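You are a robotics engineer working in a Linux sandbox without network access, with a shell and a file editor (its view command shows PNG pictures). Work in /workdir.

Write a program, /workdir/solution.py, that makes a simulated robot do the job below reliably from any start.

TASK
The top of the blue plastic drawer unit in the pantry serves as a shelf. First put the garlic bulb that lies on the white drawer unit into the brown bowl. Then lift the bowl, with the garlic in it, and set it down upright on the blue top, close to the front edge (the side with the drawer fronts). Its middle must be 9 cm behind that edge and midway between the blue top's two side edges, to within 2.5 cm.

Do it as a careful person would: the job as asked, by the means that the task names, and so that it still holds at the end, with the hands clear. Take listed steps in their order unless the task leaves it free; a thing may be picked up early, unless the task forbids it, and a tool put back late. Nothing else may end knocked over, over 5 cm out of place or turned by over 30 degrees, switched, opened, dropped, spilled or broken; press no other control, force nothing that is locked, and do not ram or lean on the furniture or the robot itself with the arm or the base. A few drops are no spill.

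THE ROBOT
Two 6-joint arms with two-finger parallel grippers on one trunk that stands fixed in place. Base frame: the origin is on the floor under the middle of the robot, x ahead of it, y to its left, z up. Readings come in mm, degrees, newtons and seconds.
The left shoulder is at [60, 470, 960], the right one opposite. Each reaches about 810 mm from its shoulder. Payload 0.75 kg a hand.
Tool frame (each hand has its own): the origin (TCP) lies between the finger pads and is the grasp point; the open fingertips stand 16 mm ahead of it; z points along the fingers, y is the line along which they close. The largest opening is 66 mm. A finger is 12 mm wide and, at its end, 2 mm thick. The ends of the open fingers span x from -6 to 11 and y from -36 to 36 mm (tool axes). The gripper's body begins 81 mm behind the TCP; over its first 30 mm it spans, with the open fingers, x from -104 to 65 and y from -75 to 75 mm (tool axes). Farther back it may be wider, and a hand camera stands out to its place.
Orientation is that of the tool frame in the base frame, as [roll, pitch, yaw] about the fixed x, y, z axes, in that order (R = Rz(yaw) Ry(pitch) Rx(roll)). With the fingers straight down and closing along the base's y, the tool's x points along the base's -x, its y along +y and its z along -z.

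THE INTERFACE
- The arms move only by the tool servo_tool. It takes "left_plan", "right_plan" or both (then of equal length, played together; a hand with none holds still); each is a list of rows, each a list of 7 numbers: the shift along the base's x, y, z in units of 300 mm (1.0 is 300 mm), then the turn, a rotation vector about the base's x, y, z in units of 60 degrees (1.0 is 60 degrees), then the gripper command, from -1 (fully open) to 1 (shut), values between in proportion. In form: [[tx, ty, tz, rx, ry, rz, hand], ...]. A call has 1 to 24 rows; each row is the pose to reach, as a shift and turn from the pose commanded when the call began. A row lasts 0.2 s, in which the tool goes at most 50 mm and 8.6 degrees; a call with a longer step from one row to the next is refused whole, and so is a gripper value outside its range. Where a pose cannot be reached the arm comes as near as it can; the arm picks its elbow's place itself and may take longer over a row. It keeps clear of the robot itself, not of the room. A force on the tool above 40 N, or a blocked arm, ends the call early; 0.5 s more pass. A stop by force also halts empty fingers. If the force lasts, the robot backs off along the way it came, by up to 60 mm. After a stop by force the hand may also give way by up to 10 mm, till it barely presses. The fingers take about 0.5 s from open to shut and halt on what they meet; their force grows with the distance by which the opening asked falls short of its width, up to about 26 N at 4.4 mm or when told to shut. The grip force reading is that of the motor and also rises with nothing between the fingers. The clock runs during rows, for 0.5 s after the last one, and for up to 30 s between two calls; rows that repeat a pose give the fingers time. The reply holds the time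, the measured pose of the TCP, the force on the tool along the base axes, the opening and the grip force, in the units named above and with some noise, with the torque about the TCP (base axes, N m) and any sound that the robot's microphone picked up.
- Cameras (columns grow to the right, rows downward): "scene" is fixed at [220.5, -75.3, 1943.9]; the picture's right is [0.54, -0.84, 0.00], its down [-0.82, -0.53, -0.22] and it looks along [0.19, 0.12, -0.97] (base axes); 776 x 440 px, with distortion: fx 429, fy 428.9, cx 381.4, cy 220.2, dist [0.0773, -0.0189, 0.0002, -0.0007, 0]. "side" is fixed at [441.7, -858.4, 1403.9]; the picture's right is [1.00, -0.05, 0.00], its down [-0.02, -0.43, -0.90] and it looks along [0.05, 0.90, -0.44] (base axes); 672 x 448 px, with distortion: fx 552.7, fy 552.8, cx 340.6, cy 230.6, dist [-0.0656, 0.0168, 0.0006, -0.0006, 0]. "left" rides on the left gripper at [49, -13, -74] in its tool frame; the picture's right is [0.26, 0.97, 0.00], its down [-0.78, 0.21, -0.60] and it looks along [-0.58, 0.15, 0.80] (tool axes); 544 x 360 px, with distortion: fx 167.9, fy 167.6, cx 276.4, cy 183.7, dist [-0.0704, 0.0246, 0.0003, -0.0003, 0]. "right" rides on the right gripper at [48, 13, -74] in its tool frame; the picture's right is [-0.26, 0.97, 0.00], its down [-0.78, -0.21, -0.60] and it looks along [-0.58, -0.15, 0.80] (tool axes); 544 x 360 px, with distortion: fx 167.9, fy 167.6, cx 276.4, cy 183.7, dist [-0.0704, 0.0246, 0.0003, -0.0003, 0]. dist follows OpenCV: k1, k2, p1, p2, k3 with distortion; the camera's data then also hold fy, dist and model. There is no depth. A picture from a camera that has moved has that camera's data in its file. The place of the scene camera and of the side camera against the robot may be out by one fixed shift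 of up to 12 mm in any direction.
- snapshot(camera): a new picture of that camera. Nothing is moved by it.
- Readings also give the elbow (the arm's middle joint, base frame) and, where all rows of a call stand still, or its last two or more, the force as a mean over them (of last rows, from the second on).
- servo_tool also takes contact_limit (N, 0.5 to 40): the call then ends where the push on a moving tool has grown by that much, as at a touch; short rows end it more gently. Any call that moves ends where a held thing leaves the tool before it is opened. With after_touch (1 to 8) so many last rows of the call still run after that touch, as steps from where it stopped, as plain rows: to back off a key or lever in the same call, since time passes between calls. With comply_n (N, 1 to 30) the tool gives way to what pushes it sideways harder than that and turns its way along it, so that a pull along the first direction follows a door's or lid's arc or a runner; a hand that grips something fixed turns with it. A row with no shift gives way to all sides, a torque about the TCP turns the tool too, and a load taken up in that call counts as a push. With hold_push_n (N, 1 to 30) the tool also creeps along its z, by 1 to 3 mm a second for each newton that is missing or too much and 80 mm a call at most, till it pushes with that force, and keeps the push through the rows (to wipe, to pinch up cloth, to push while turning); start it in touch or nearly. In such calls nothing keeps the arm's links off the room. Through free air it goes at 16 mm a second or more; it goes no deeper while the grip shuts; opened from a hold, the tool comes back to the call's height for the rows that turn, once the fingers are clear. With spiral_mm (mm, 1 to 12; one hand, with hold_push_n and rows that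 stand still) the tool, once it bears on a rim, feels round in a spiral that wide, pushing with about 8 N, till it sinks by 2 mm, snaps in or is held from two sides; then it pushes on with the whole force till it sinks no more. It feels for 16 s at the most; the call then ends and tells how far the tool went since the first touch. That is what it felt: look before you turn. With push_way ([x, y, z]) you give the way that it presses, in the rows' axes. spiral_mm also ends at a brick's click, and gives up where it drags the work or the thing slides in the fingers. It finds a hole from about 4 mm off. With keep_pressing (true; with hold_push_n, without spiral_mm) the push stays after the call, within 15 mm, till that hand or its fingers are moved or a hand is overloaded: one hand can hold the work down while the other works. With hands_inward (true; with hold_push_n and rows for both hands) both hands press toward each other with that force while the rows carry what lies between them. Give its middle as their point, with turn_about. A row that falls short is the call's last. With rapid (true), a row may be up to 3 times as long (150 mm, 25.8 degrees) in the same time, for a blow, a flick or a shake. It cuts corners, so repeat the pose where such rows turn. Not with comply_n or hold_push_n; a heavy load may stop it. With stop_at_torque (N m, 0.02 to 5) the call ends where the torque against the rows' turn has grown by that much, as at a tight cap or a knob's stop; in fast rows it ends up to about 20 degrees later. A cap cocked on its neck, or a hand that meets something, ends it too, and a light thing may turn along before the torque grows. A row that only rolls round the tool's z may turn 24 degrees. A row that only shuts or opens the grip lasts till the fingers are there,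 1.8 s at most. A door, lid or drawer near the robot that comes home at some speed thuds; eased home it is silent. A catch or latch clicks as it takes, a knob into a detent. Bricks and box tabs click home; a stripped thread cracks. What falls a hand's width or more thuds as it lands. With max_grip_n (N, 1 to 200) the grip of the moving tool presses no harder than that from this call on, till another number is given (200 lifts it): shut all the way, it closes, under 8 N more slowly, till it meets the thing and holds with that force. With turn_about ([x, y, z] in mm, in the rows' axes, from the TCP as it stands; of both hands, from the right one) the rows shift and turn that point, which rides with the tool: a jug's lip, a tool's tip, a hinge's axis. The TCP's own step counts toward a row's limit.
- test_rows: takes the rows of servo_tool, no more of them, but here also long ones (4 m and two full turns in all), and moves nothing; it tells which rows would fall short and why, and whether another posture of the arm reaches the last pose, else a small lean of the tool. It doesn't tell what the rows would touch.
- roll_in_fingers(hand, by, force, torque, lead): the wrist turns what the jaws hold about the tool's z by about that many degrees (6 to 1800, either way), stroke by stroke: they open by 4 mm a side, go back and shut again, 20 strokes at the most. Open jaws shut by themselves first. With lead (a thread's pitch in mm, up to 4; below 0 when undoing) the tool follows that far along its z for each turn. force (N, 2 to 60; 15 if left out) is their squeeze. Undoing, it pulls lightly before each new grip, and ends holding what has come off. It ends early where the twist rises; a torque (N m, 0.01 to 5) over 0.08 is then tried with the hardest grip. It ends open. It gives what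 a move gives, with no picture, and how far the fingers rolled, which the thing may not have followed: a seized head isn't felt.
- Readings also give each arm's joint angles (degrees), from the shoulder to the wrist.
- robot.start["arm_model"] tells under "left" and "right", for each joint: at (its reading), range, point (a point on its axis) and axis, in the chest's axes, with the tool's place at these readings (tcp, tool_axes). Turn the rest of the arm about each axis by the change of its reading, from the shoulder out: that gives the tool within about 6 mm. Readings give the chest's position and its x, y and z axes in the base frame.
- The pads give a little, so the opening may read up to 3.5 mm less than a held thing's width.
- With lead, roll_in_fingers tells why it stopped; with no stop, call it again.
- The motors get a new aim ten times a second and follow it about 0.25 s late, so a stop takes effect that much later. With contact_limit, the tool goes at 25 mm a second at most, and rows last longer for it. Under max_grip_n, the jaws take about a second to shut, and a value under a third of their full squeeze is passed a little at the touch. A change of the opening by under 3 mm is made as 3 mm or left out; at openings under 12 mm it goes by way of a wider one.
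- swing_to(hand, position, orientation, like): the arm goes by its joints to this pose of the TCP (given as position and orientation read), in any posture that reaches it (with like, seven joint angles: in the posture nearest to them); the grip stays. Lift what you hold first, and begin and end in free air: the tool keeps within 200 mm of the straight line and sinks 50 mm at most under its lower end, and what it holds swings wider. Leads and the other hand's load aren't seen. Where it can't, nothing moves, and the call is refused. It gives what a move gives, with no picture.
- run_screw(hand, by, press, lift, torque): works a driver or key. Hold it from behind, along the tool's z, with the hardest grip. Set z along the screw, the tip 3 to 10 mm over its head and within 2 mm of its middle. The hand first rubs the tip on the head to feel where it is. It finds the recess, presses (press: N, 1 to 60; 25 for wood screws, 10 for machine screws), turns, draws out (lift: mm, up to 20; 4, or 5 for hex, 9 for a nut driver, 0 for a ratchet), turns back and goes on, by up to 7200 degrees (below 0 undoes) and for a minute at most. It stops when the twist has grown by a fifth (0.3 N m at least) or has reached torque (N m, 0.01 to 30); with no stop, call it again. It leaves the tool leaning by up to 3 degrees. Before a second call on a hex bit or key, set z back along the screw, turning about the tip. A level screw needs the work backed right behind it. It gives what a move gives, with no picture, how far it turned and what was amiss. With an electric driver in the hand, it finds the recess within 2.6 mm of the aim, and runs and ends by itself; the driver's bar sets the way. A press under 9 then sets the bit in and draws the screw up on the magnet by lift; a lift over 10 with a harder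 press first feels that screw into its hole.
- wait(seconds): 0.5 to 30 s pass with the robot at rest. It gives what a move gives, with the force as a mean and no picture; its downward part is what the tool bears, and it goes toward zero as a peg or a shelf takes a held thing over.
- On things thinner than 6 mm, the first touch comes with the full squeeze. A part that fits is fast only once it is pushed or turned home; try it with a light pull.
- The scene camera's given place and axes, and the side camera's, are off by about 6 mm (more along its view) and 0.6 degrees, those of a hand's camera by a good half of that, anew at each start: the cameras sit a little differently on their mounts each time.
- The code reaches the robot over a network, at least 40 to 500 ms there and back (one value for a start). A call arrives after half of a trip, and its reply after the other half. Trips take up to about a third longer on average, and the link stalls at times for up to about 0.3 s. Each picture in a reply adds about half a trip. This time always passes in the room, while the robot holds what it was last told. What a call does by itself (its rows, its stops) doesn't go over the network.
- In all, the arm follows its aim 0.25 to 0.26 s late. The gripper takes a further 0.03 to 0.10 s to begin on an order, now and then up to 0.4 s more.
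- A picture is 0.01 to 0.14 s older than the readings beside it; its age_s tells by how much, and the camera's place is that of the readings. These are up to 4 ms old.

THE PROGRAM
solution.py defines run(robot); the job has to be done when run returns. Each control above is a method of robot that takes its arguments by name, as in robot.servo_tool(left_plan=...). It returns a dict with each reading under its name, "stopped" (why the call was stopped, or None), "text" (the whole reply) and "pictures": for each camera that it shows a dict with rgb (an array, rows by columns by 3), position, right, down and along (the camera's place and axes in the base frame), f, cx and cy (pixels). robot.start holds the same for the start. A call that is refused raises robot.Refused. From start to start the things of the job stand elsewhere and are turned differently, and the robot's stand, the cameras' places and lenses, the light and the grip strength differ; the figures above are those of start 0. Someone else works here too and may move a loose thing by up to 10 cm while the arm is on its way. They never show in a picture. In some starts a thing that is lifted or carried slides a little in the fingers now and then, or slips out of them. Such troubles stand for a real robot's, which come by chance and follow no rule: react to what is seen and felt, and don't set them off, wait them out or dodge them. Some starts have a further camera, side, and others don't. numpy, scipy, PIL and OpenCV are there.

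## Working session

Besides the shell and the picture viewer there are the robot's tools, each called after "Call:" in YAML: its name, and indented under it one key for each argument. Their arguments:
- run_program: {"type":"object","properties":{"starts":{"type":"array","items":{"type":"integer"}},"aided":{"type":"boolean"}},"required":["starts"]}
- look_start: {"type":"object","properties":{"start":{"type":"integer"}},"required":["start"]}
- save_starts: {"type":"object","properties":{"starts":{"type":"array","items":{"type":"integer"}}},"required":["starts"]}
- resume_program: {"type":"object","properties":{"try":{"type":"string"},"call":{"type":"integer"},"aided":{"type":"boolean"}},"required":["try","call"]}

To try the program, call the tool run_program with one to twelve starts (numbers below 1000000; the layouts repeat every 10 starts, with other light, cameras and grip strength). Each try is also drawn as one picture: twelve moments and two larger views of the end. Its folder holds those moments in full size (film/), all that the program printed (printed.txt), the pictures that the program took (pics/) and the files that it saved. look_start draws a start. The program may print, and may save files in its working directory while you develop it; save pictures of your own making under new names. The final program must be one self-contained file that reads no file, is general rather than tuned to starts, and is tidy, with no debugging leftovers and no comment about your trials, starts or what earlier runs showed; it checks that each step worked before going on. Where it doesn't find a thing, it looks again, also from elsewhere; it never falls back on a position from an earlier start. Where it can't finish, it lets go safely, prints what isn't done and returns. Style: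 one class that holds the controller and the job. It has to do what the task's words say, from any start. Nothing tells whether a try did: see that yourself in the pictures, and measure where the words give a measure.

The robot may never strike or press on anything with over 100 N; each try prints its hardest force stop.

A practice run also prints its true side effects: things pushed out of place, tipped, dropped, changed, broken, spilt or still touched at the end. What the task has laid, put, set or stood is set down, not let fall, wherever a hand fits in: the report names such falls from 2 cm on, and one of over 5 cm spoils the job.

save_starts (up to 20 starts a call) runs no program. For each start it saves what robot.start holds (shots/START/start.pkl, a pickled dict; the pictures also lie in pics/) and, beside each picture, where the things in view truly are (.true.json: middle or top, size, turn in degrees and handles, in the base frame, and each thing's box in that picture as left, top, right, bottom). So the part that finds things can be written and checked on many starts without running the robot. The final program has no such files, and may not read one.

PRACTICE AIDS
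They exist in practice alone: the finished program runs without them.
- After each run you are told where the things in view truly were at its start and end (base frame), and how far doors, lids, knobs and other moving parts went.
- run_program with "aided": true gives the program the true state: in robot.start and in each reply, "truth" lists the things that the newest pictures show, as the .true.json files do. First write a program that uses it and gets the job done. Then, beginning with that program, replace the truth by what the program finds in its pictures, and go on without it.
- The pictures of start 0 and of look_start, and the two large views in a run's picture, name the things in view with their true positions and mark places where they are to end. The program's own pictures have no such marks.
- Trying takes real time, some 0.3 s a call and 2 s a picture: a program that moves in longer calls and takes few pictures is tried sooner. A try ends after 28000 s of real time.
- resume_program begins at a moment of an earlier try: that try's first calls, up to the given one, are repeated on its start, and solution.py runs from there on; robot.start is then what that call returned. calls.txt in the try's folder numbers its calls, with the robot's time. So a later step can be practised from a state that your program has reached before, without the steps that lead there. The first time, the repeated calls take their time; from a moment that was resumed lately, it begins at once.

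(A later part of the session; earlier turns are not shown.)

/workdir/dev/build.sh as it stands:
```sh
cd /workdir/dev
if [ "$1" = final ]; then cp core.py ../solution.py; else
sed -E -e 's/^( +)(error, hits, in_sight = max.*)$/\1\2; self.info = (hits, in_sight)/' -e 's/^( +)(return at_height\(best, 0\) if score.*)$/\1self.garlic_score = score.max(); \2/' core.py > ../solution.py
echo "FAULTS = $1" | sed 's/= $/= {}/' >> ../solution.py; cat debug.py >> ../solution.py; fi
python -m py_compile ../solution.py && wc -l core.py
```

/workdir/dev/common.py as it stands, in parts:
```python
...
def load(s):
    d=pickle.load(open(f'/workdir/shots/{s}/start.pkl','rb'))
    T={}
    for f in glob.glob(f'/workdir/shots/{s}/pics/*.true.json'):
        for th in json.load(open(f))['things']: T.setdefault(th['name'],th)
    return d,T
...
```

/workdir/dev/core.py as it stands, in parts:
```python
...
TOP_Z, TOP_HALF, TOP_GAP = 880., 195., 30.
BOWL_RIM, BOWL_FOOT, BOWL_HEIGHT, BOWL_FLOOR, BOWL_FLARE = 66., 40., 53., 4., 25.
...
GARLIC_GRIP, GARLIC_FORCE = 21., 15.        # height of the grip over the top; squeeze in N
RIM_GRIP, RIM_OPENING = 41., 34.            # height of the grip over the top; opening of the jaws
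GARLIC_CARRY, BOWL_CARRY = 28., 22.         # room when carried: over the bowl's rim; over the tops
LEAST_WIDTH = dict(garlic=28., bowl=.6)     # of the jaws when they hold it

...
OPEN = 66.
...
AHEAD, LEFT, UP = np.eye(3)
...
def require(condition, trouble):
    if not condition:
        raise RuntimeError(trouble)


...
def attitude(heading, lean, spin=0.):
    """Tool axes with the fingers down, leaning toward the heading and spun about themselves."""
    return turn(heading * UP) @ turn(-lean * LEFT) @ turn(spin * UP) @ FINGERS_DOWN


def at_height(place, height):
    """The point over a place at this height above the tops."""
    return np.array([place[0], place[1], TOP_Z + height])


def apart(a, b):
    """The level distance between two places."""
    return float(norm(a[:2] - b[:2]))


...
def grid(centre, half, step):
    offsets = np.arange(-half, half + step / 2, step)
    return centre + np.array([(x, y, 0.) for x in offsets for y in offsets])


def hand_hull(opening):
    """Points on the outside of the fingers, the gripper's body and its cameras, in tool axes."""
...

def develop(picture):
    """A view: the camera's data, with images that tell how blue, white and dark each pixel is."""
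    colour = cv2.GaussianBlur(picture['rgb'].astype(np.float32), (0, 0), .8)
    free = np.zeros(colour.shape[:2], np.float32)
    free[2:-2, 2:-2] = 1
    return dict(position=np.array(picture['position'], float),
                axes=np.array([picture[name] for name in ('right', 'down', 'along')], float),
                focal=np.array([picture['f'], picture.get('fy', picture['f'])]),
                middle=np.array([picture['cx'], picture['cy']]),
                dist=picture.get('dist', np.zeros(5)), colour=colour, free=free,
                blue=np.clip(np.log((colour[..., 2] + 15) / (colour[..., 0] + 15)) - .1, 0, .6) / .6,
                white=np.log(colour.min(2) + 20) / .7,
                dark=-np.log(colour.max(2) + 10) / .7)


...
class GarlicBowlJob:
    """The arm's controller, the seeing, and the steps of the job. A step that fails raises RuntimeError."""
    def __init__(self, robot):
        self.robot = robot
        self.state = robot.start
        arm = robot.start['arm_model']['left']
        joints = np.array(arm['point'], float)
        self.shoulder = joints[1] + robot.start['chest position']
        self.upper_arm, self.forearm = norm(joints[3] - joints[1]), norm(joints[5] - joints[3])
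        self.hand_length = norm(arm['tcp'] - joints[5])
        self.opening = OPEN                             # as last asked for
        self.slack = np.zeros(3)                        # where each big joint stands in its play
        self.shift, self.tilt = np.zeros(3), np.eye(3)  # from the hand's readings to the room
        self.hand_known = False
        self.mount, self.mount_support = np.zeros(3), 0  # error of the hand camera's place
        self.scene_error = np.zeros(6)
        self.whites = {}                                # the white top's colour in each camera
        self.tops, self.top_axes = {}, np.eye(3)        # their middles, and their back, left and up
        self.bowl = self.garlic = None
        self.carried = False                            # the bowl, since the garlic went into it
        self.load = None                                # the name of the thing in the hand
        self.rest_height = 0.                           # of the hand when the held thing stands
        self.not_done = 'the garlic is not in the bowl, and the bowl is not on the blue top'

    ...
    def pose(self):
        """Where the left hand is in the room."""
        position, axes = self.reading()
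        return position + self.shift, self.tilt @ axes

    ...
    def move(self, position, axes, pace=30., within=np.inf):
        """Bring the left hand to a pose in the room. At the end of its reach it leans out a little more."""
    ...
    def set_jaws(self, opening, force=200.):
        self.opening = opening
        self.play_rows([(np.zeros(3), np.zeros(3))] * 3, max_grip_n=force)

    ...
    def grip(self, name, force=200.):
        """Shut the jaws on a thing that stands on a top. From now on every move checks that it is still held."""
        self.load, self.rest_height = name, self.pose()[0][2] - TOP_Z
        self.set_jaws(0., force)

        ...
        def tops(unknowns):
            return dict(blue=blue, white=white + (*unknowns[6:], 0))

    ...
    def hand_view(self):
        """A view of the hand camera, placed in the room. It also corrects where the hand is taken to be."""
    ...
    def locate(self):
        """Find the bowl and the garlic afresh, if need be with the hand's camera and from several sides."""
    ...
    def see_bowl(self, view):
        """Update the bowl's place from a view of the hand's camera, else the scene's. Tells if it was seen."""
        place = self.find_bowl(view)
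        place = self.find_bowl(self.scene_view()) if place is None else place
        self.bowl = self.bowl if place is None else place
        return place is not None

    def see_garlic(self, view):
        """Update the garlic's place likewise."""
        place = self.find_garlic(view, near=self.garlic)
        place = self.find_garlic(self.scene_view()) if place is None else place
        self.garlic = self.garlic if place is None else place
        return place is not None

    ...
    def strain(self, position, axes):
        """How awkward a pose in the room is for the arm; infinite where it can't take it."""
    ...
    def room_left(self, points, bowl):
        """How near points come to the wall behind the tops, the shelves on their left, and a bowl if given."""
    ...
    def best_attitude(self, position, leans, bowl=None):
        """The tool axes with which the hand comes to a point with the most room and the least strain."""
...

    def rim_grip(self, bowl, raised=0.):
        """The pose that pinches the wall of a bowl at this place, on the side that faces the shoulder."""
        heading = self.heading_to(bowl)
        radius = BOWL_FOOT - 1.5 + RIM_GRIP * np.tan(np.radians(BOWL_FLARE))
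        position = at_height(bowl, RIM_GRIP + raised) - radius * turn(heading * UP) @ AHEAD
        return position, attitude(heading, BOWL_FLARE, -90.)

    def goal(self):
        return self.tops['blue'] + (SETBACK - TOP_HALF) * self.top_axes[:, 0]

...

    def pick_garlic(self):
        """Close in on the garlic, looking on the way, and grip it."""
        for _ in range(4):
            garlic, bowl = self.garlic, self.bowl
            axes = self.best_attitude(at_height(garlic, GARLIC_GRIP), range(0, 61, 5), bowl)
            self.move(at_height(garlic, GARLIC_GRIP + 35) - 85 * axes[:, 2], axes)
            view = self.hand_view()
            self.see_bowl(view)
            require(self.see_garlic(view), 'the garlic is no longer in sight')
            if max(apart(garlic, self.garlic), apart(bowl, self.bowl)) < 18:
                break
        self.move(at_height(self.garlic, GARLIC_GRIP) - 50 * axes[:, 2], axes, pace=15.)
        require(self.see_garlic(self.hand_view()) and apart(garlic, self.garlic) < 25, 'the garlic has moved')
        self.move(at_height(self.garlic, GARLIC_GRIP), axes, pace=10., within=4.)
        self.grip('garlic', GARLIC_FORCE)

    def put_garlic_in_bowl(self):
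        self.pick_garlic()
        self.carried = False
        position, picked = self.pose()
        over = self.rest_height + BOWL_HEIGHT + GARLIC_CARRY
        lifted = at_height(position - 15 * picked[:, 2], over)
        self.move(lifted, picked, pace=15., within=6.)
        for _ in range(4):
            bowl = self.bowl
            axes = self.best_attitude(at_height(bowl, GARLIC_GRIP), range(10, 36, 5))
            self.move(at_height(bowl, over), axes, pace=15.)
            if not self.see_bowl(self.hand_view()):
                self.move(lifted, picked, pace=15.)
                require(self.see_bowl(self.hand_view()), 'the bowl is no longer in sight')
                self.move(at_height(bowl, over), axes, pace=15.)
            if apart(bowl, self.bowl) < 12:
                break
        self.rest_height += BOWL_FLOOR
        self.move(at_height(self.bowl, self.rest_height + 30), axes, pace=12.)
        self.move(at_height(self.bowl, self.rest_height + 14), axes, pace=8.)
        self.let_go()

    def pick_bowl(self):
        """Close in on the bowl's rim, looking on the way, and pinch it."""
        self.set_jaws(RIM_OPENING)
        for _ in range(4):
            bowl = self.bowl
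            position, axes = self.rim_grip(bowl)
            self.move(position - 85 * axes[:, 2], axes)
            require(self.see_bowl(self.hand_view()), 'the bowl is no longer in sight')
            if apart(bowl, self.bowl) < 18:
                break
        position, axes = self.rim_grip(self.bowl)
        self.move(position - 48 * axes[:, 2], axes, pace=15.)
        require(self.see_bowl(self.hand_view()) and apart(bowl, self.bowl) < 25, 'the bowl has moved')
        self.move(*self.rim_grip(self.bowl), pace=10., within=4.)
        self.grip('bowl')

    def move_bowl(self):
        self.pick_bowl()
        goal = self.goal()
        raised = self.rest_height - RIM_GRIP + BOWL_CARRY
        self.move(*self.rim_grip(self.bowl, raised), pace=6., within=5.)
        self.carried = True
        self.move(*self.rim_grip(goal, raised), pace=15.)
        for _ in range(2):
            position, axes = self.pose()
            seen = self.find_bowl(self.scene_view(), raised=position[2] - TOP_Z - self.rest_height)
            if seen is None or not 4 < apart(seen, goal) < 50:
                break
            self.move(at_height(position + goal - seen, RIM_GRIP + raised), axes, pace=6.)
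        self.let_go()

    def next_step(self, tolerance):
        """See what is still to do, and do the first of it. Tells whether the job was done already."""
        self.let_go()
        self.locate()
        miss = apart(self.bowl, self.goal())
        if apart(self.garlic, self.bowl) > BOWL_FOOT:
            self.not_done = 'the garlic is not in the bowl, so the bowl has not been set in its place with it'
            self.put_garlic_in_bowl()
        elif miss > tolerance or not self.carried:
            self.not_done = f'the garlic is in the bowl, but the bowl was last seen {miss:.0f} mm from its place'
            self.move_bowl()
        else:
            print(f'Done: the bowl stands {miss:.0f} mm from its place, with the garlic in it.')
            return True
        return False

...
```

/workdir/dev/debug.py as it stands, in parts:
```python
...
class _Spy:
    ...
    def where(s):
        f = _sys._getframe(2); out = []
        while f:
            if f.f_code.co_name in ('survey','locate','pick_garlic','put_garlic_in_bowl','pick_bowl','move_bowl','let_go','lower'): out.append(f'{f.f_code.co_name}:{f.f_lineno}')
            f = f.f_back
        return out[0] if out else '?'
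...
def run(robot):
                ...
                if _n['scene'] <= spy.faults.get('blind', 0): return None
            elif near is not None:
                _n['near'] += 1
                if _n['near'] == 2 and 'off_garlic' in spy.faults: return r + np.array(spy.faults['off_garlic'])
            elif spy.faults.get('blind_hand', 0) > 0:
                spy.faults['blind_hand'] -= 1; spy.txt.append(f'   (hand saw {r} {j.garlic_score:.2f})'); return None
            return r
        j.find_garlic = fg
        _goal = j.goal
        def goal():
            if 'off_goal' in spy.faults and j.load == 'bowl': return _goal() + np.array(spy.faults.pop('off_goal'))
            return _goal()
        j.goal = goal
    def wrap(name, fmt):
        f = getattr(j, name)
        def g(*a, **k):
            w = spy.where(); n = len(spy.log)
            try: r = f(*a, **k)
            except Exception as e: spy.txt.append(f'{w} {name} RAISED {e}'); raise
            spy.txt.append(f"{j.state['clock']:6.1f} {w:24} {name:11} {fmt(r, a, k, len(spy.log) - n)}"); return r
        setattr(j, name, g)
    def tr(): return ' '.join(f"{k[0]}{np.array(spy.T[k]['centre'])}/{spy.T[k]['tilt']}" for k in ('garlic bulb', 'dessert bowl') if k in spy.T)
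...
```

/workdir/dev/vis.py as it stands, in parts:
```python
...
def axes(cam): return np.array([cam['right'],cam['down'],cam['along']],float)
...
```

View /workdir/runs/013_start131/film.png

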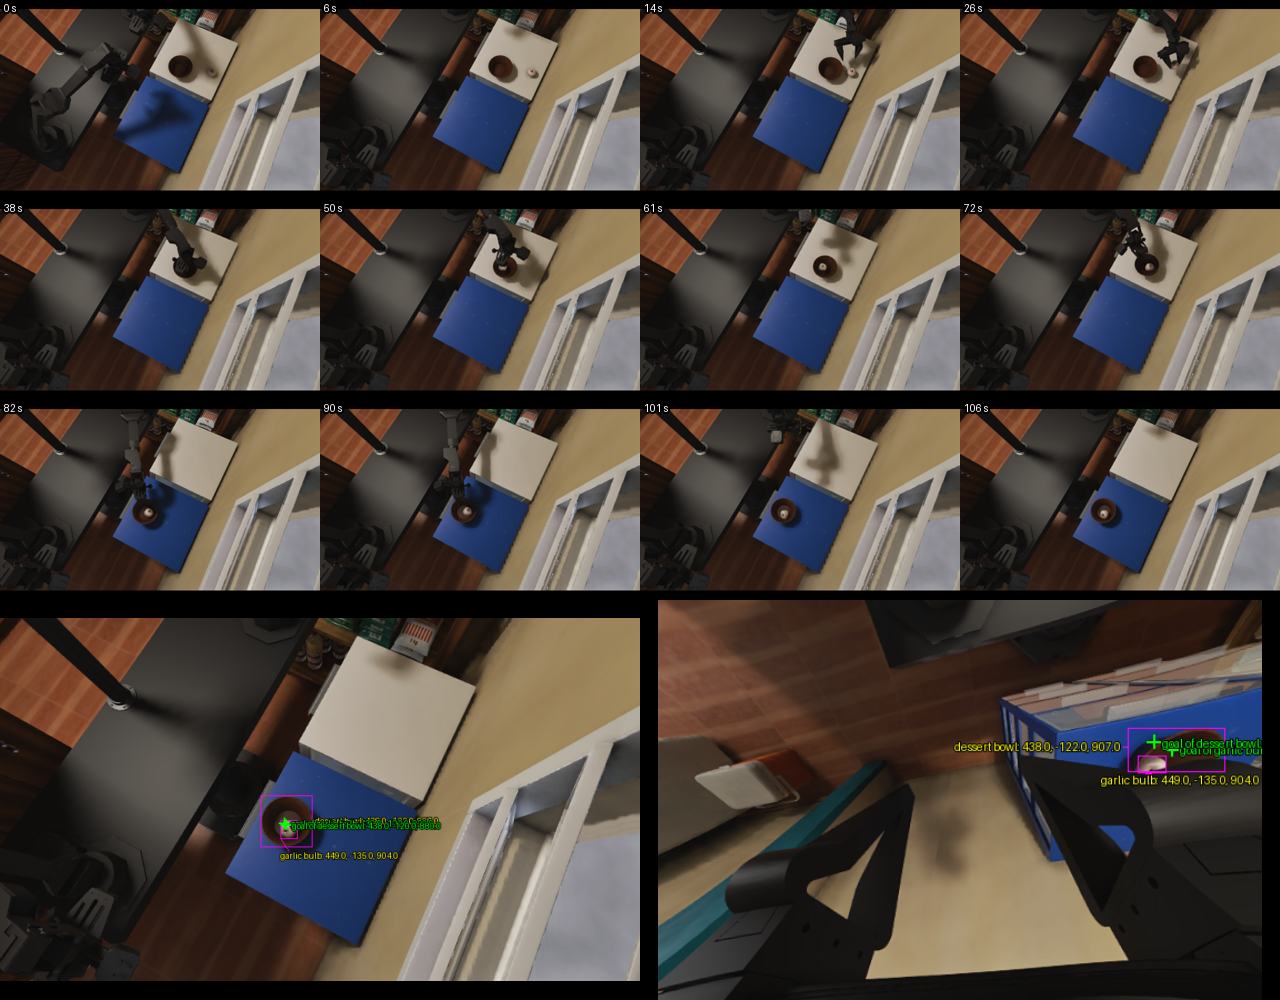

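```bash
cd /workdir/dev; cat > p1.py <<'E'
import pickle,numpy as np,sys,time
from itertools import product
import core; from core import *
class R: pass
r=R(); r.start=pickle.load(open('../runs/013_start131/log.pkl','rb'))['start']
j=GarlicBowlJob(r)
LAY=[((602,263),(436,281),(495,-120)),((672,250),(504,188),(545,-120)),((521,219),(405,261),(495,-120)),((647,134),(416,210),(495,-120)),((585,205),(423,259),(495,-120)),((591,320),(441,311),(495,-70)),((700,313),(452,290),(545,-70)),((604,133),(427,249),(495,-120)),((660,191),(403,265),(495,-70)),((573,178),(436,165),(545,-120))]
def P(p): return np.array([p[0],p[1],880.])
def settops(b): j.tops=dict(blue=P(b),white=P(b)+(0,420,0))
def dense(opening):
    pts=[]
    for z,side,f in product(range(16,-71,-6),(-1,1),np.linspace(-1,1,5)):
        back=min(16-z,66)/66
        pts+=[(f*(5+25*back),side*(opening/2+d),z) for d in (0,2+23*back)]
    return np.vstack([pts,hand_hull(opening)])
H=dense(66)
def clear(pos,axes,bowl):
    out=[]
    for back in (0,10,20,30,45):
        p=pos+H@axes.T-back*axes[:,2]; h=p[:,2]-880; rad=norm(p[:,:2]-bowl[:2],axis=1)
        out.append(np.where(h>53,np.hypot(np.maximum(rad-66,0),h-53),.9*(rad-40-h*.466)).min())
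    return min(out)
def desc(axes):
    z=axes[:,2]; return f'lean {np.degrees(np.arccos(-z[2])):.0f} head {np.degrees(np.arctan2(z[1],z[0])):.0f}'
if __name__=='__main__':
    for g,b,t in LAY+[((672,250),(558,203),(545,-120)),((573,178),(463,220),(545,-120))]:
        settops(t); t0=time.time(); a=j.best_attitude(at_height(P(g),21),range(0,61,5),P(b))
        print(g,b,'d %.0f'%apart(P(g),P(b)),desc(a),'clear %.1f'%clear(at_height(P(g),21),a,P(b)),'%.2fs'%(time.time()-t0))
    settops((545,-120))
    print('131 as run',clear(at_height(P((672,250)),21),attitude(-40,40),P((558,203))))
    for lean in (30,35,40,45,50):
        print(lean,[ (h,round(clear(at_height(P((672,250)),21),attitude(h,lean),P((558,203)))),round(min(j.strain(at_height(P((672,250)),21),attitude(h,lean)),99),1)) for h in range(-90,-29,10)])
E
python p1.py | sed 's/np.float64//g'
```

```text
(602, 263) (436, 281) d 167 lean 25 head 20 clear 27.8 0.05s
(672, 250) (504, 188) d 179 lean 45 head -50 clear 25.7 0.04s
(521, 219) (405, 261) d 123 lean 5 head -10 clear 26.6 0.04s
(647, 134) (416, 210) d 243 lean 45 head -10 clear 40.0 0.04s
(585, 205) (423, 259) d 171 lean 20 head 0 clear 28.3 0.04s
(591, 320) (441, 311) d 150 lean 15 head 40 clear 20.7 0.04s
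(700, 313) (452, 290) d 249 lean 45 head 0 clear 41.7 0.04s
(604, 133) (427, 249) d 212 lean 35 head -30 clear 35.2 0.04s
(660, 191) (403, 265) d 267 lean 45 head 0 clear 69.6 0.04s
(573, 178) (436, 165) d 138 lean 25 head -80 clear 17.5 0.04s
(672, 250) (558, 203) d 123 lean 50 head -60 clear 1.9 0.04s
(573, 178) (463, 220) d 118 lean 15 head -20 clear 16.6 0.04s
131 as run -11.171799867695992
30 [(-90, 11, 99), (-80, 8, 99), (-70, 7, 99), (-60, 3, (6.9)), (-50, -2, (4.5)), (-40, -10, (2.5)), (-30, -15, (1.2))]
35 [(-90, 12, 99), (-80, 9, 99), (-70, 7, 99), (-60, 3, (4.9)), (-50, -1, (2.1)), (-40, -12, (1.0)), (-30, -20, (0.5))]
40 [(-90, 14, 99), (-80, 10, 99), (-70, 8, (6.7)), (-60, 2, (3.0)), (-50, -3, (1.6)), (-40, -11, (1.3)), (-30, -21, (0.8))]
45 [(-90, 16, 99), (-80, 11, 99), (-70, 8, (5.5)), (-60, 3, (2.2)), (-50, -8, (2.1)), (-40, -25, (1.8)), (-30, -39, (1.1))]
50 [(-90, 18, 99), (-80, 12, 99), (-70, 8, (4.4)), (-60, 2, (2.6)), (-50, -4, (2.6)), (-40, -21, (2.4)), (-30, -37, (1.8))]
```

```bash
cd /workdir/dev; python - <<'E'
import glob,re,numpy as np
dg=[];dn=[];db=[];dp=[];dq=[]
def val(l):
    m=re.search(r'\[([^\]]*)\]',l); return None if m is None else np.array(m.group(1).split(),float)[:2]
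for f in sorted(glob.glob('../runs/009_*/trace.txt')+glob.glob('../runs/01[013]_*/trace.txt')):
    L=[l for l in open(f) if ' find_garlic ' in l or ' find_bowl ' in l]
    g=[val(l) for l in L if 'find_garlic' in l and val(l) is not None]
    dg.append(np.linalg.norm(g[1]-g[0])); dn.append(np.linalg.norm(g[-3]-g[0]))
    b0=val(L[0]); h=[val(l) for l in L if 'pick_garlic' in l and 'find_bowl' in l and ' 544 ' in l and val(l) is not None]
    if h: db.append(np.linalg.norm(h[0]-b0))
    i=[k for k,l in enumerate(L) if 'pick_bowl' in l][0]
    dp.append(np.linalg.norm(val(L[i])-val(L[i-2])));dq.append(np.linalg.norm(val(L[i+1])-val(L[i-2])))
for n,d in (('garlic far',dg),('garlic near',dn),('bowl at garlic',db),('bowl far',dp),('bowl near',dq)): print(n,np.sort(np.round(d))[::-1][:12],len(d))
E
grep -n "def room_left" -A 32 core.py | head -5; grep -n "hand_hull" core.py
```

```text
572:    def room_left(self, points, bowl):
573-        """How near points come to the wall behind the tops, the shelves on their left, and a bowl if given."""
574-        back, left, height = ((points - self.tops['white']) @ self.top_axes).T
575-        room = np.minimum(TOP_HALF - back, TOP_HALF + TOP_GAP - left)
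576-        if bowl is None:
81:def hand_hull(opening):
585:        hull = hand_hull(OPEN)Traceback (most recent call last):
  File "<stdin>", line 12, in <module>
TypeError: unsupported operand type(s) for -: 'NoneType' and 'float'
```

```bash
cd /workdir/dev; python - <<'E'
import glob,re,numpy as np
dg=[];dn=[];db=[];dp=[];dq=[];none=0
def val(l):
    m=re.search(r'\[([^\]]*)\]',l); return None if m is None else np.array(m.group(1).split(),float)[:2]
for f in sorted(glob.glob('../runs/009_*/trace.txt')+glob.glob('../runs/01[013]_*/trace.txt')):
    A=[l for l in open(f) if ' find_garlic ' in l or ' find_bowl ' in l]
    n=[l for l in A if val(l) is None and 'pick_bowl' in l]
    if n: print(f,n)
    L=[l for l in A if val(l) is not None]
    g=[val(l) for l in L if 'find_garlic' in l]
    dg.append(np.linalg.norm(g[1]-g[0])); dn.append(np.linalg.norm(g[-3]-g[0]))
    b0=val(L[0]); h=[val(l) for l in L if 'pick_garlic' in l and 'find_bowl' in l and ' 544 ' in l]
    if h: db.append(np.linalg.norm(h[0]-b0))
    i=[k for k,l in enumerate(L) if 'pick_bowl' in l][0]
    dp.append(np.linalg.norm(val(L[i])-val(L[i-2])));dq.append(np.linalg.norm(val(L[i+1])-val(L[i-2])))
for n,d in (('garlic far',dg),('garlic near',dn),('bowl at garlic',db),('bowl far',dp),('bowl near',dq)): print(n,np.sort(np.round(d))[::-1][:12],len(d))
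E
```

```text
../runs/010_start119/trace.txt ['  81.1 pick_bowl:650            find_bowl   544 None\n']
garlic far [13. 13. 12. 12. 11.  9.  7.  7.  7.  6.  6.  6.] 35
garlic near [12. 12. 10. 10.  9.  9.  8.  8.  7.  7.  6.  5.] 35
bowl at garlic [59. 53. 52.  2.  2.  2.  0.] 7
bowl far [4. 4. 3. 3. 2. 2. 2. 2. 2. 2. 2. 2.] 35
bowl near [4. 4. 4. 3. 3. 3. 3. 3. 3. 3. 3. 3.] 35
```

```bash
cd /workdir/dev; cp core.py core_v2.py; python - <<'E'
s=open('core.py').read()
def rep(a,b):
    global s
    assert s.count(a)==1,(a,s.count(a))
    s=s.replace(a,b)
def between(a,b,new):
    global s
    i=s.index(a); k=s.index(b,i); s=s[:i]+new+s[k:]

between('def hand_hull(opening):','def develop(','''def hand_hull():
    """Points on the outside of the open fingers, the gripper's body and its cameras, in tool axes."""
    points = []
    for z, side, face in product(range(16, -71, -7), (-1, 1), (-1, 0, 1)):
        back = min(16 - z, 66) / 66
        points += [(face * (5 + 25 * back), side * (OPEN / 2 + depth), z) for depth in (0, 2 + 23 * back)]
    points += product((-32, 0, 32), (-78, -39, 0, 39, 78), (-72, -100))
    points += product((45, 66), (-28, -13, 2), (-68, -95))
    points += [(x, y, z) for x, z in ((-104, -93), (-114, -120), (-65, -110)) for y in (-22, 0, 22)]
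    points += product((-35, 35), (-35, 35), (-140, -180, -225))
    return np.array(points, float)


''')
between('    def room_left(self','    def rim_grip(','''    def gap_to_bowl(self, position, axes):
        """How near the open hand comes to the bowl on its way in to a pose."""
        points = np.vstack([position + (self.hull - back * UP) @ axes.T for back in (0, 15, 30, 45)])
        radius, height = norm(points[:, :2] - self.bowl[:2], axis=1), points[:, 2] - TOP_Z
        beside = .9 * (radius - BOWL_FOOT - height * np.tan(np.radians(BOWL_FLARE)))
        above = np.hypot(np.maximum(radius - BOWL_RIM, 0), height - BOWL_HEIGHT)
        return np.where(height > BOWL_HEIGHT, above, beside).min()

    def gap_to_room(self, position, axes):
        """How near the open hand is to the tops, the wall behind them and the shelves on their left.

        The fingertips may come nearer, as the hand's camera guides them.
        """
        back, left, height = ((position + self.hull @ axes.T - self.tops['white']) @ self.top_axes).T
        tips = self.hull[:, 2] > -20
        around = np.minimum(TOP_HALF - back, TOP_HALF + TOP_GAP - left) + 10 * tips
        return min(around.min() - 5, height[~tips].min() + 3)

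    def best_attitude(self, position, leans, past_bowl=False):
        """The tool axes with which the hand comes to a point with the most room and the least strain."""
        def merit(lean, heading):
            axes = attitude(heading, lean)
            strain = max(self.strain(position, axes), self.strain(position + 70 * UP - 15 * axes[:, 2], axes))
            gap = min(self.gap_to_room(position, axes), self.gap_to_bowl(position, axes) if past_bowl else np.inf)
            return min(gap, 25) - strain - .15 * lean - .03 * abs(heading)

        lean, heading = max(product(leans, range(-90, 61, 10)), key=lambda choice: merit(*choice))
        require(merit(lean, heading) > -np.inf, 'the place is out of reach')
        return attitude(heading, lean)

    def garlic_grip(self):
        """The pose that grips the garlic."""
        position = at_height(self.garlic, GARLIC_GRIP)
        return position, self.best_attitude(position, range(0, 61, 5), past_bowl=True)

''')
rep('''    def goal(self):
''','''    def place_aside(self):
        """Where the bowl can be moved on the white top, away from the garlic. Its own place if nowhere."""
        spots = grid(self.tops['white'], TOP_HALF - BOWL_RIM - 10, 7.)
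        spots = spots[(spots - self.bowl) @ (self.bowl - self.garlic) >= 0]
        return max([self.bowl, *spots], key=lambda spot: min(apart(spot, self.garlic), 200) - apart(spot, self.bowl) / 3)

    def goal(self):
''')
between('    def pick_garlic(self):','    def put_garlic_in_bowl(','''    def pick_garlic(self):
        """Close in on the garlic, looking on the way, and grip it."""
        garlic, bowl = self.garlic, self.bowl
        _, axes = self.garlic_grip()
        for raised, back, pace in ((35., 85., 30.), (0., 50., 15.)):
            self.move(at_height(self.garlic, GARLIC_GRIP + raised) - back * axes[:, 2], axes, pace)
            view = self.hand_view()
            self.see_bowl(view)
            require(apart(bowl, self.bowl) < 20, 'the bowl has moved')
            require(self.see_garlic(view) and apart(garlic, self.garlic) < 25, 'the garlic has moved')
        self.move(at_height(self.garlic, GARLIC_GRIP), axes, pace=10., within=4.)
        self.grip('garlic', GARLIC_FORCE)

''')
between('    def pick_bowl(self):','    def move_bowl(','''    def pick_bowl(self):
        """Close in on the bowl's rim, looking on the way, and pinch it."""
        bowl = self.bowl
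        self.set_jaws(RIM_OPENING)
        for back, pace in ((85., 30.), (48., 15.)):
            position, axes = self.rim_grip(self.bowl)
            self.move(position - back * axes[:, 2], axes, pace)
            require(self.see_bowl(self.hand_view()) and apart(bowl, self.bowl) < 25, 'the bowl has moved')
        self.move(*self.rim_grip(self.bowl), pace=10., within=4.)
        self.grip('bowl')

''')
rep('''    def move_bowl(self):
        self.pick_bowl()
        goal = self.goal()
''','''    def move_bowl(self, goal):
        """Carry the bowl low over the tops to a place, check it there with the scene camera, and set it down."""
        self.pick_bowl()
''')
rep('''    def put_garlic_in_bowl(self):
''','''    def put_garlic_in_bowl(self):
        """Carry the garlic over the rim, look at the bowl once more, and lay the garlic on its floor."""
''')
rep('''            self.put_garlic_in_bowl()
''','''            aside = self.place_aside()
            if self.gap_to_bowl(*self.garlic_grip()) < LEAST_GAP and apart(aside, self.bowl) > 25:
                print('The bowl leaves no room to grip the garlic: moving it aside.')
                self.move_bowl(aside)
            else:
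                self.put_garlic_in_bowl()
''')
rep("            self.move_bowl()\n","            self.move_bowl(self.goal())\n")
rep('''LEAST_WIDTH = dict''','''LEAST_GAP = 10.                             # between the bowl and the hand that takes the garlic
LEAST_WIDTH = dict''')
rep('''        self.opening = OPEN                             # as last''','''        self.hull = hand_hull()
        self.opening = OPEN                             # as last''')
open('core.py','w').write(s)
E
cat > p2.py <<'E'
import pickle,numpy as np,time
from core import *
class R: pass
r=R(); r.start=pickle.load(open('../runs/013_start131/log.pkl','rb'))['start']
j=GarlicBowlJob(r)
LAY=[((602,263),(436,281),(495,-120)),((672,250),(504,188),(545,-120)),((521,219),(405,261),(495,-120)),((647,134),(416,210),(495,-120)),((585,205),(423,259),(495,-120)),((591,320),(441,311),(495,-70)),((700,313),(452,290),(545,-70)),((604,133),(427,249),(495,-120)),((660,191),(403,265),(495,-70)),((573,178),(436,165),(545,-120))]
def P(p): return np.array([p[0],p[1],880.])
def desc(axes):
    z=axes[:,2]; return f'lean {np.degrees(np.arccos(-z[2])):.0f} head {np.degrees(np.arctan2(-axes[0,1],axes[1,1])):.0f}'
def setup(g,b,t): j.tops=dict(blue=P(t),white=P(t)+(0,420,0)); j.garlic=P(g); j.bowl=P(b)
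for g,b,t in LAY+[((672,250),(558,203),(545,-120)),((573,178),(463,220),(545,-120))]:
    setup(g,b,t); t0=time.time(); p,a=j.garlic_grip()
    print(g,b,'d %.0f'%apart(P(g),P(b)),desc(a),'gap %.1f room %.1f'%(j.gap_to_bowl(p,a),j.gap_to_room(p,a)),'%.2fs'%(time.time()-t0),j.place_aside()[:2],'| put',desc(j.best_attitude(at_height(j.bowl,21),range(10,36,5))))
rng=np.random.default_rng(0); n=tight=fail=still=0
while n<400:
    g,b,t=LAY[rng.integers(10)]; g=np.array(g,float); b=np.array(b,float); w=np.array(t)+(0,420)
    th=rng.uniform(0,6.283); d=rng.uniform(40,100)*np.array([np.cos(th),np.sin(th)])
    if rng.random()<.5: g=g+d
    else: b=b+d
    if abs(g-w).max()>170 or abs(b-w).max()>150 or norm(g-b)<80: continue
    n+=1; setup(g,b,t)
    try: p,a=j.garlic_grip()
    except RuntimeError: fail+=1; print('unreach',g.round(),t); continue
    if j.gap_to_room(p,a)<3: print('room',g.round(),b.round(),t,desc(a),round(j.gap_to_room(p,a)))
    if j.gap_to_bowl(p,a)<10:
        tight+=1; s=j.place_aside(); pos,ax=j.rim_grip(j.bowl); 
        pts=np.vstack([pos+(j.hull*(1,.75,1)-k*UP)@ax.T for k in (0,20,40)]); gg=norm(pts-(j.garlic+19*UP),axis=1).min()-24
        j.bowl=s; p,a=j.garlic_grip()
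        if j.gap_to_bowl(p,a)<10 or gg<8: still+=1; print('still',g.round(),b.round(),s[:2],round(j.gap_to_bowl(p,a)),round(gg))
        j.best_attitude(at_height(j.bowl,21),range(10,36,5))
print(n,'tight',tight,'unreachable',fail,'still',still)
E
python p2.py
```

```text
(602, 263) (436, 281) d 167 lean 25 head 20 gap 28.4 room 23.8 0.05s [404. 293.] | put lean 10 head -0
(672, 250) (504, 188) d 179 lean 45 head -50 gap 25.7 room 21.4 0.05s [482. 188.] | put lean 10 head -0
(521, 219) (405, 261) d 123 lean 5 head -10 gap 26.5 room 48.1 0.05s [376. 356.] | put lean 10 head -0
(647, 134) (416, 210) d 243 lean 45 head -10 gap 40.0 room 25.4 0.05s [416. 210.] | put lean 10 head -0
(585, 205) (423, 259) d 171 lean 20 head -0 gap 28.3 room 33.9 0.05s [397. 272.] | put lean 10 head -0
(591, 320) (441, 311) d 150 lean 15 head -40 gap 18.2 room 19.3 0.05s [390. 308.] | put lean 10 head -0
(700, 313) (452, 290) d 249 lean 45 head -0 gap 41.7 room 25.4 0.05s [452. 290.] | put lean 10 head -0
(604, 133) (427, 249) d 212 lean 35 head -30 gap 35.1 room 33.3 0.05s [427. 249.] | put lean 10 head -0
(660, 191) (403, 265) d 267 lean 45 head -0 gap 69.6 room 17.2 0.05s [403. 265.] | put lean 10 head -0
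(573, 178) (436, 165) d 138 lean 45 head -90 gap 22.6 room 25.4 0.05s [426. 181.] | put lean 10 head -0
(672, 250) (558, 203) d 123 lean 50 head -60 gap 3.9 room 12.7 0.05s [482. 188.] | put lean 15 head -10
(573, 178) (463, 220) d 118 lean 15 head -20 gap 16.6 room 43.7 0.05s [426. 314.] | put lean 10 head -0
room [591. 320.] [510. 351.] (495, -70) lean 10 head -20 1
still [497. 230.] [436. 165.] [436. 165.] 5 68
still [712. 165.] [504. 188.] [504. 188.] 6 209
still [506. 210.] [436. 165.] [436. 165.] 1 69
400 tight 50 unreachable 0 still 3
```

```bash
cd /workdir/dev; python - <<'E'
s=open('core.py').read()
def rep(a,b):
    global s
    assert s.count(a)==1,(a,s.count(a))
    s=s.replace(a,b)
rep('''        return max([self.bowl, *spots], key=lambda spot: min(apart(spot, self.garlic), 200) - apart(spot, self.bowl) / 3)
''','''        return max([self.bowl, *spots],
                   key=lambda spot: min(apart(spot, self.garlic), 240) - apart(spot, self.bowl) / 3)
''')
rep('''            aside = self.place_aside()
            if self.gap_to_bowl(*self.garlic_grip()) < LEAST_GAP and apart(aside, self.bowl) > 25:
''','''            grip, aside = self.garlic_grip(), self.place_aside()
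            if min(self.gap_to_bowl(*grip), self.gap_to_room(*grip)) < LEAST_GAP and apart(aside, self.bowl) > 25:
''')
rep("# between the bowl and the hand that takes the garlic","# round the hand that takes the garlic")
open('core.py','w').write(s)
s=open('debug.py').read()
rep('''        _goal = j.goal
        def goal():
            if 'off_goal' in spy.faults and j.load == 'bowl': return _goal() + np.array(spy.faults.pop('off_goal'))
            return _goal()
        j.goal = goal
''','''        if 'nudge' in spy.faults:
            _ns = j.next_step
            def ns(tol):
                if 'nudge' in spy.faults:
                    j.locate(); j.move_bowl(j.garlic + np.array(spy.faults.pop('nudge')))
                return _ns(tol)
            j.next_step = ns
''')
open('debug.py','w').write(s)
E
sed -i 's/if j.gap_to_bowl(p,a)<10:/if min(j.gap_to_room(p,a),j.gap_to_bowl(p,a))<10:/' p2.py; python p2.py | tail -6
sh build.sh "{602: dict(nudge=(-92,0,0)), 700: dict(nudge=(-105,-20,0)), 647: dict(nudge=(-80,60,0)), 585: dict(nudge=(-88,10,0))}"
```

```text
(672, 250) (558, 203) d 123 lean 50 head -60 gap 3.9 room 12.7 0.05s [440. 188.] | put lean 15 head -10
(573, 178) (463, 220) d 118 lean 15 head -20 gap 16.6 room 43.7 0.05s [426. 370.] | put lean 10 head -0
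room [591. 320.] [510. 351.] (495, -70) lean 10 head -20 1
still [497. 230.] [436. 165.] [436. 165.] 5 68
still [506. 210.] [436. 165.] [436. 165.] 1 69
400 tight 52 unreachable 0 still 2
730 core.py
```

Call:
run_program:
  starts: [131,111,109,140,146,143,144,145,149]
  aided: true

```text
start 131: the program ran to its end; ended at 163 s after 97 calls; force stops 0; side effects: none; picture: runs/014_start131/film.png
truly, at the start (base frame, mm): garlic bulb middle [672.0, 250.0, 898.0], turned 56.0 degrees; dessert bowl middle [504.0, 188.0, 907.0], turned 23.0 degrees; party drawers top top [545.0, -120.0, 880.0], turned -90.0 degrees; milk powder tin middle [467.0, 224.0, 725.0], turned 106.0 degrees
truly, at the end (base frame, mm): garlic bulb middle [425.0, -125.0, 902.0], turned 52.0 degrees; dessert bowl middle [438.0, -124.0, 907.0], turned -10.0 degrees; party drawers top top [545.0, -120.0, 880.0], turned -90.0 degrees
truly, parts that move: top drawer tower drawer slides from 0 (shut) to 304 (open) mm: -0 at the start, -0 to -0 on the way, -0 at the end; top party drawers party drawer slides from 0 (shut) to 304 (open) mm: 0 at the start, 0 to 0 on the way, 0 at the end; second drawer tower drawer slides from 0 (shut) to 304 (open) mm: 0 at the start, 0 to 0 on the way, 0 at the end; second party drawers party drawer slides from 0 (shut) to 304 (open) mm: 0 at the start, 0 to 0 on the way, 0 at the end
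Trying again: the bowl has moved.
The bowl leaves no room to grip the garlic: moving it aside.
Done: the bowl stands 4 mm from its place, with the garlic in it.

start 111: the program ran to its end; ended at 98 s after 60 calls; force stops 0; side effects: none; picture: runs/014_start111/film.png
truly, at the start (base frame, mm): garlic bulb middle [672.0, 250.0, 898.0], turned 56.0 degrees; dessert bowl middle [504.0, 188.0, 907.0], turned 23.0 degrees; party drawers top top [545.0, -120.0, 880.0], turned -90.0 degrees; top party drawers party drawer middle [537.0, -120.0, 729.0], slid to 0.0 (shut 0.0, open 304.0)
truly, at the end (base frame, mm): garlic bulb middle [416.0, -118.0, 904.0], turned 86.0 degrees; dessert bowl middle [437.0, -121.0, 907.0], turned -7.0 degrees; party drawers top top [545.0, -120.0, 880.0], turned -90.0 degrees
truly, parts that move: top party drawers party drawer slides from 0 (shut) to 304 (open) mm: 0 at the start, 0 to 0 on the way, 0 at the end; top drawer tower drawer slides from 0 (shut) to 304 (open) mm: -0 at the start, -0 to -0 on the way, -0 at the end; second drawer tower drawer slides from 0 (shut) to 304 (open) mm: 0 at the start, 0 to 0 on the way, 0 at the end; second party drawers party drawer slides from 0 (shut) to 304 (open) mm: 0 at the start, 0 to 0 on the way, 0 at the end
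Done: the bowl stands 2 mm from its place, with the garlic in it.

start 109: the program ran to its end; ended at 112 s after 60 calls; force stops 0; side effects: none; picture: runs/014_start109/film.png
truly, at the start (base frame, mm): garlic bulb middle [573.0, 178.0, 898.0], turned 127.0 degrees; dessert bowl middle [436.0, 165.0, 907.0], turned -22.0 degrees; party drawers top top [545.0, -120.0, 880.0], turned -90.0 degrees; top party drawers party drawer middle [537.0, -120.0, 729.0], slid to 0.0 (shut 0.0, open 304.0); milk powder tin middle [467.0, 224.0, 725.0], turned 106.0 degrees
truly, at the end (base frame, mm): garlic bulb middle [456.0, -139.0, 906.0], turned 175.0 degrees; dessert bowl middle [439.0, -118.0, 907.0], turned -41.0 degrees; party drawers top top [545.0, -120.0, 880.0], turned -90.0 degrees
truly, parts that move: top party drawers party drawer slides from 0 (shut) to 304 (open) mm: 0 at the start, 0 to 0 on the way, 0 at the end; top drawer tower drawer slides from 0 (shut) to 304 (open) mm: -0 at the start, -0 to -0 on the way, -0 at the end; second drawer tower drawer slides from 0 (shut) to 304 (open) mm: 0 at the start, 0 to 0 on the way, 0 at the end; second party drawers party drawer slides from 0 (shut) to 304 (open) mm: 0 at the start, 0 to 0 on the way, 0 at the end
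Done: the bowl stands 2 mm from its place, with the garlic in it.

start 140: the program ran to its end; ended at 198 s after 112 calls; force stops 0; side effects: none; picture: runs/014_start140/film.png
truly, at the start (base frame, mm): garlic bulb middle [602.0, 263.0, 898.0], turned 59.0 degrees; dessert bowl middle [436.0, 281.0, 907.0], turned 178.0 degrees; party drawers top top [495.0, -120.0, 880.0], turned -90.0 degrees; milk powder tin middle [417.0, 224.0, 725.0], turned 106.0 degrees; top drawer tower drawer middle [487.0, 300.0, 729.0], slid to -0.0 (shut 0.0, open 304.0); milk powder tin middle [567.0, 226.0, 725.0], turned 172.0 degrees; milk powder tin middle [566.0, 375.0, 725.0], turned 94.0 degrees
truly, at the end (base frame, mm): garlic bulb middle [379.0, -116.0, 902.0], turned 44.0 degrees; dessert bowl middle [390.0, -122.0, 907.0], turned 141.0 degrees; party drawers top top [495.0, -120.0, 880.0], turned -90.0 degrees
truly, parts that move: top drawer tower drawer slides from 0 (shut) to 304 (open) mm: -0 at the start, -0 to -0 on the way, -0 at the end; second drawer tower drawer slides from 0 (shut) to 304 (open) mm: 0 at the start, 0 to 0 on the way, 0 at the end; top party drawers party drawer slides from 0 (shut) to 304 (open) mm: 0 at the start, 0 to 0 on the way, 0 at the end; second party drawers party drawer slides from 0 (shut) to 304 (open) mm: 0 at the start, 0 to 0 on the way, 0 at the end
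The bowl leaves no room to grip the garlic: moving it aside.
Done: the bowl stands 2 mm from its place, with the garlic in it.

start 146: the program ran to its end; ended at 176 s after 111 calls; force stops 0; side effects: none; picture: runs/014_start146/film.png
truly, at the start (base frame, mm): garlic bulb middle [700.0, 313.0, 898.0], turned -114.0 degrees; dessert bowl middle [452.0, 290.0, 907.0], turned 22.0 degrees; party drawers top top [545.0, -70.0, 880.0], turned -90.0 degrees; cassava flour bag middle [178.0, 909.0, 1303.0], turned 0.0 degrees; cassava flour bag middle [179.0, 912.0, 1349.0], turned 3.0 degrees; cassava flour bag middle [21.0, 908.0, 1303.0], turned -2.0 degrees; corn flake meal bag middle [120.0, 898.0, 910.0]; tapioca starch bag middle [334.0, 913.0, 1300.0], turned 3.0 degrees; cassava flour bag middle [21.0, 906.0, 1349.0], turned -2.0 degrees; tapioca starch bag middle [335.0, 904.0, 1340.0], turned 1.0 degrees; sugar bag middle [312.0, 902.0, 911.0]; cassava flour bag middle [24.0, 908.0, 1395.0], turned -1.0 degrees; tapioca starch bag middle [334.0, 910.0, 1380.0], turned -1.0 degrees; bean bag middle [-70.0, 898.0, 910.0]; tapioca starch bag middle [337.0, 906.0, 1420.0], turned 3.0 degrees; corn flake meal bag middle [-134.0, 909.0, 1300.0], turned -3.0 degrees
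truly, at the end (base frame, mm): garlic bulb middle [428.0, -63.0, 902.0], turned -143.0 degrees; dessert bowl middle [439.0, -72.0, 907.0], turned -9.0 degrees; party drawers top top [545.0, -70.0, 880.0], turned -90.0 degrees
truly, parts that move: top drawer tower drawer slides from 0 (shut) to 304 (open) mm: -0 at the start, -0 to -0 on the way, -0 at the end; second drawer tower drawer slides from 0 (shut) to 304 (open) mm: 0 at the start, 0 to 0 on the way, 0 at the end; top party drawers party drawer slides from 0 (shut) to 304 (open) mm: 0 at the start, 0 to 0 on the way, 0 at the end; second party drawers party drawer slides from 0 (shut) to 304 (open) mm: 0 at the start, 0 to 0 on the way, 0 at the end
The bowl leaves no room to grip the garlic: moving it aside.
Done: the bowl stands 2 mm from its place, with the garlic in it.

start 143: the program ran to its end; ended at 186 s after 113 calls; force stops 0; side effects: none; picture: runs/014_start143/film.png
truly, at the start (base frame, mm): garlic bulb middle [647.0, 134.0, 898.0], turned -55.0 degrees; dessert bowl middle [416.0, 210.0, 907.0], turned 10.0 degrees; party drawers top top [495.0, -120.0, 880.0], turned -90.0 degrees; milk powder tin middle [417.0, 224.0, 725.0], turned 106.0 degrees; top drawer tower drawer middle [487.0, 300.0, 729.0], slid to -0.0 (shut 0.0, open 304.0); top party drawers party drawer middle [487.0, -120.0, 729.0], slid to 0.0 (shut 0.0, open 304.0); milk powder tin middle [567.0, 226.0, 725.0], turned 172.0 degrees
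truly, at the end (base frame, mm): garlic bulb middle [376.0, -111.0, 902.0], turned -78.0 degrees; dessert bowl middle [388.0, -119.0, 907.0], turned -15.0 degrees; party drawers top top [495.0, -120.0, 880.0], turned -90.0 degrees
truly, parts that move: top drawer tower drawer slides from 0 (shut) to 304 (open) mm: -0 at the start, -0 to -0 on the way, -0 at the end; top party drawers party drawer slides from 0 (shut) to 304 (open) mm: 0 at the start, 0 to 0 on the way, 0 at the end; second drawer tower drawer slides from 0 (shut) to 304 (open) mm: 0 at the start, 0 to 0 on the way, 0 at the end; second party drawers party drawer slides from 0 (shut) to 304 (open) mm: 0 at the start, 0 to 0 on the way, 0 at the end
The bowl leaves no room to grip the garlic: moving it aside.
Done: the bowl stands 2 mm from its place, with the garlic in it.

start 144: the program ran to its end; ended at 126 s after 68 calls; force stops 0; side effects: none; picture: runs/014_start144/film.png
truly, at the start (base frame, mm): garlic bulb middle [585.0, 205.0, 898.0], turned -135.0 degrees; dessert bowl middle [423.0, 259.0, 907.0], turned 71.0 degrees; party drawers top top [495.0, -120.0, 880.0], turned -90.0 degrees; milk powder tin middle [417.0, 224.0, 725.0], turned 106.0 degrees; top drawer tower drawer middle [487.0, 300.0, 729.0], slid to -0.0 (shut 0.0, open 304.0); top party drawers party drawer middle [487.0, -120.0, 729.0], slid to 0.0 (shut 0.0, open 304.0); milk powder tin middle [566.0, 375.0, 725.0], turned 94.0 degrees; milk powder tin middle [567.0, 226.0, 725.0], turned 172.0 degrees
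truly, at the end (base frame, mm): garlic bulb middle [390.0, -112.0, 904.0], turned -147.0 degrees; dessert bowl middle [386.0, -125.0, 907.0], turned 43.0 degrees; party drawers top top [495.0, -120.0, 880.0], turned -90.0 degrees
truly, parts that move: top drawer tower drawer slides from 0 (shut) to 304 (open) mm: -0 at the start, -0 to -0 on the way, -0 at the end; top party drawers party drawer slides from 0 (shut) to 304 (open) mm: 0 at the start, 0 to 0 on the way, 0 at the end; second drawer tower drawer slides from 0 (shut) to 304 (open) mm: 0 at the start, 0 to 0 on the way, 0 at the end; second party drawers party drawer slides from 0 (shut) to 304 (open) mm: 0 at the start, 0 to 0 on the way, 0 at the end
Trying again: the bowl has moved.
Done: the bowl stands 6 mm from its place, with the garlic in it.

start 145: the program ran to its end; ended at 143 s after 89 calls; force stops 0; side effects: none; picture: runs/014_start145/film.png
truly, at the start (base frame, mm): garlic bulb middle [591.0, 320.0, 898.0], turned 90.0 degrees; dessert bowl middle [441.0, 311.0, 907.0], turned 161.0 degrees; party drawers top top [495.0, -70.0, 880.0], turned -90.0 degrees; top drawer tower drawer middle [487.0, 350.0, 729.0], slid to -0.0 (shut 0.0, open 304.0); milk powder tin middle [567.0, 276.0, 725.0], turned 172.0 degrees; milk powder tin middle [566.0, 425.0, 725.0], turned 94.0 degrees
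truly, at the end (base frame, mm): garlic bulb middle [388.0, -95.0, 903.0], turned 109.0 degrees; dessert bowl middle [391.0, -72.0, 907.0], turned 144.0 degrees; party drawers top top [495.0, -70.0, 880.0], turned -90.0 degrees
truly, parts that move: top drawer tower drawer slides from 0 (shut) to 304 (open) mm: -0 at the start, -0 to -0 on the way, -0 at the end; second drawer tower drawer slides from 0 (shut) to 304 (open) mm: 0 at the start, 0 to 0 on the way, 0 at the end; top party drawers party drawer slides from 0 (shut) to 304 (open) mm: 0 at the start, 0 to 0 on the way, 0 at the end; second party drawers party drawer slides from 0 (shut) to 304 (open) mm: 0 at the start, 0 to 0 on the way, 0 at the end
Done: the bowl stands 2 mm from its place, with the garlic in it.

start 149: the program ran to its end; ended at 133 s after 76 calls; force stops 0; side effects: none; picture: runs/014_start149/film.png
truly, at the start (base frame, mm): garlic bulb middle [573.0, 178.0, 898.0], turned 127.0 degrees; dessert bowl middle [436.0, 165.0, 907.0], turned -22.0 degrees; party drawers top top [545.0, -120.0, 880.0], turned -90.0 degrees; top drawer tower drawer middle [537.0, 300.0, 729.0], slid to -0.0 (shut 0.0, open 304.0); top party drawers party drawer middle [537.0, -120.0, 729.0], slid to 0.0 (shut 0.0, open 304.0); milk powder tin middle [617.0, 226.0, 725.0], turned 172.0 degrees
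truly, at the end (base frame, mm): garlic bulb middle [436.0, -114.0, 902.0], turned -167.0 degrees; dessert bowl middle [437.0, -121.0, 907.0], turned -42.0 degrees; party drawers top top [545.0, -120.0, 880.0], turned -90.0 degrees
truly, parts that move: top drawer tower drawer slides from 0 (shut) to 304 (open) mm: -0 at the start, -0 to -0 on the way, -0 at the end; top party drawers party drawer slides from 0 (shut) to 304 (open) mm: 0 at the start, 0 to 0 on the way, 0 at the end; second drawer tower drawer slides from 0 (shut) to 304 (open) mm: 0 at the start, 0 to 0 on the way, 0 at the end; second party drawers party drawer slides from 0 (shut) to 304 (open) mm: 0 at the start, 0 to 0 on the way, 0 at the end
Done: the bowl stands 3 mm from its place, with the garlic in it.
```

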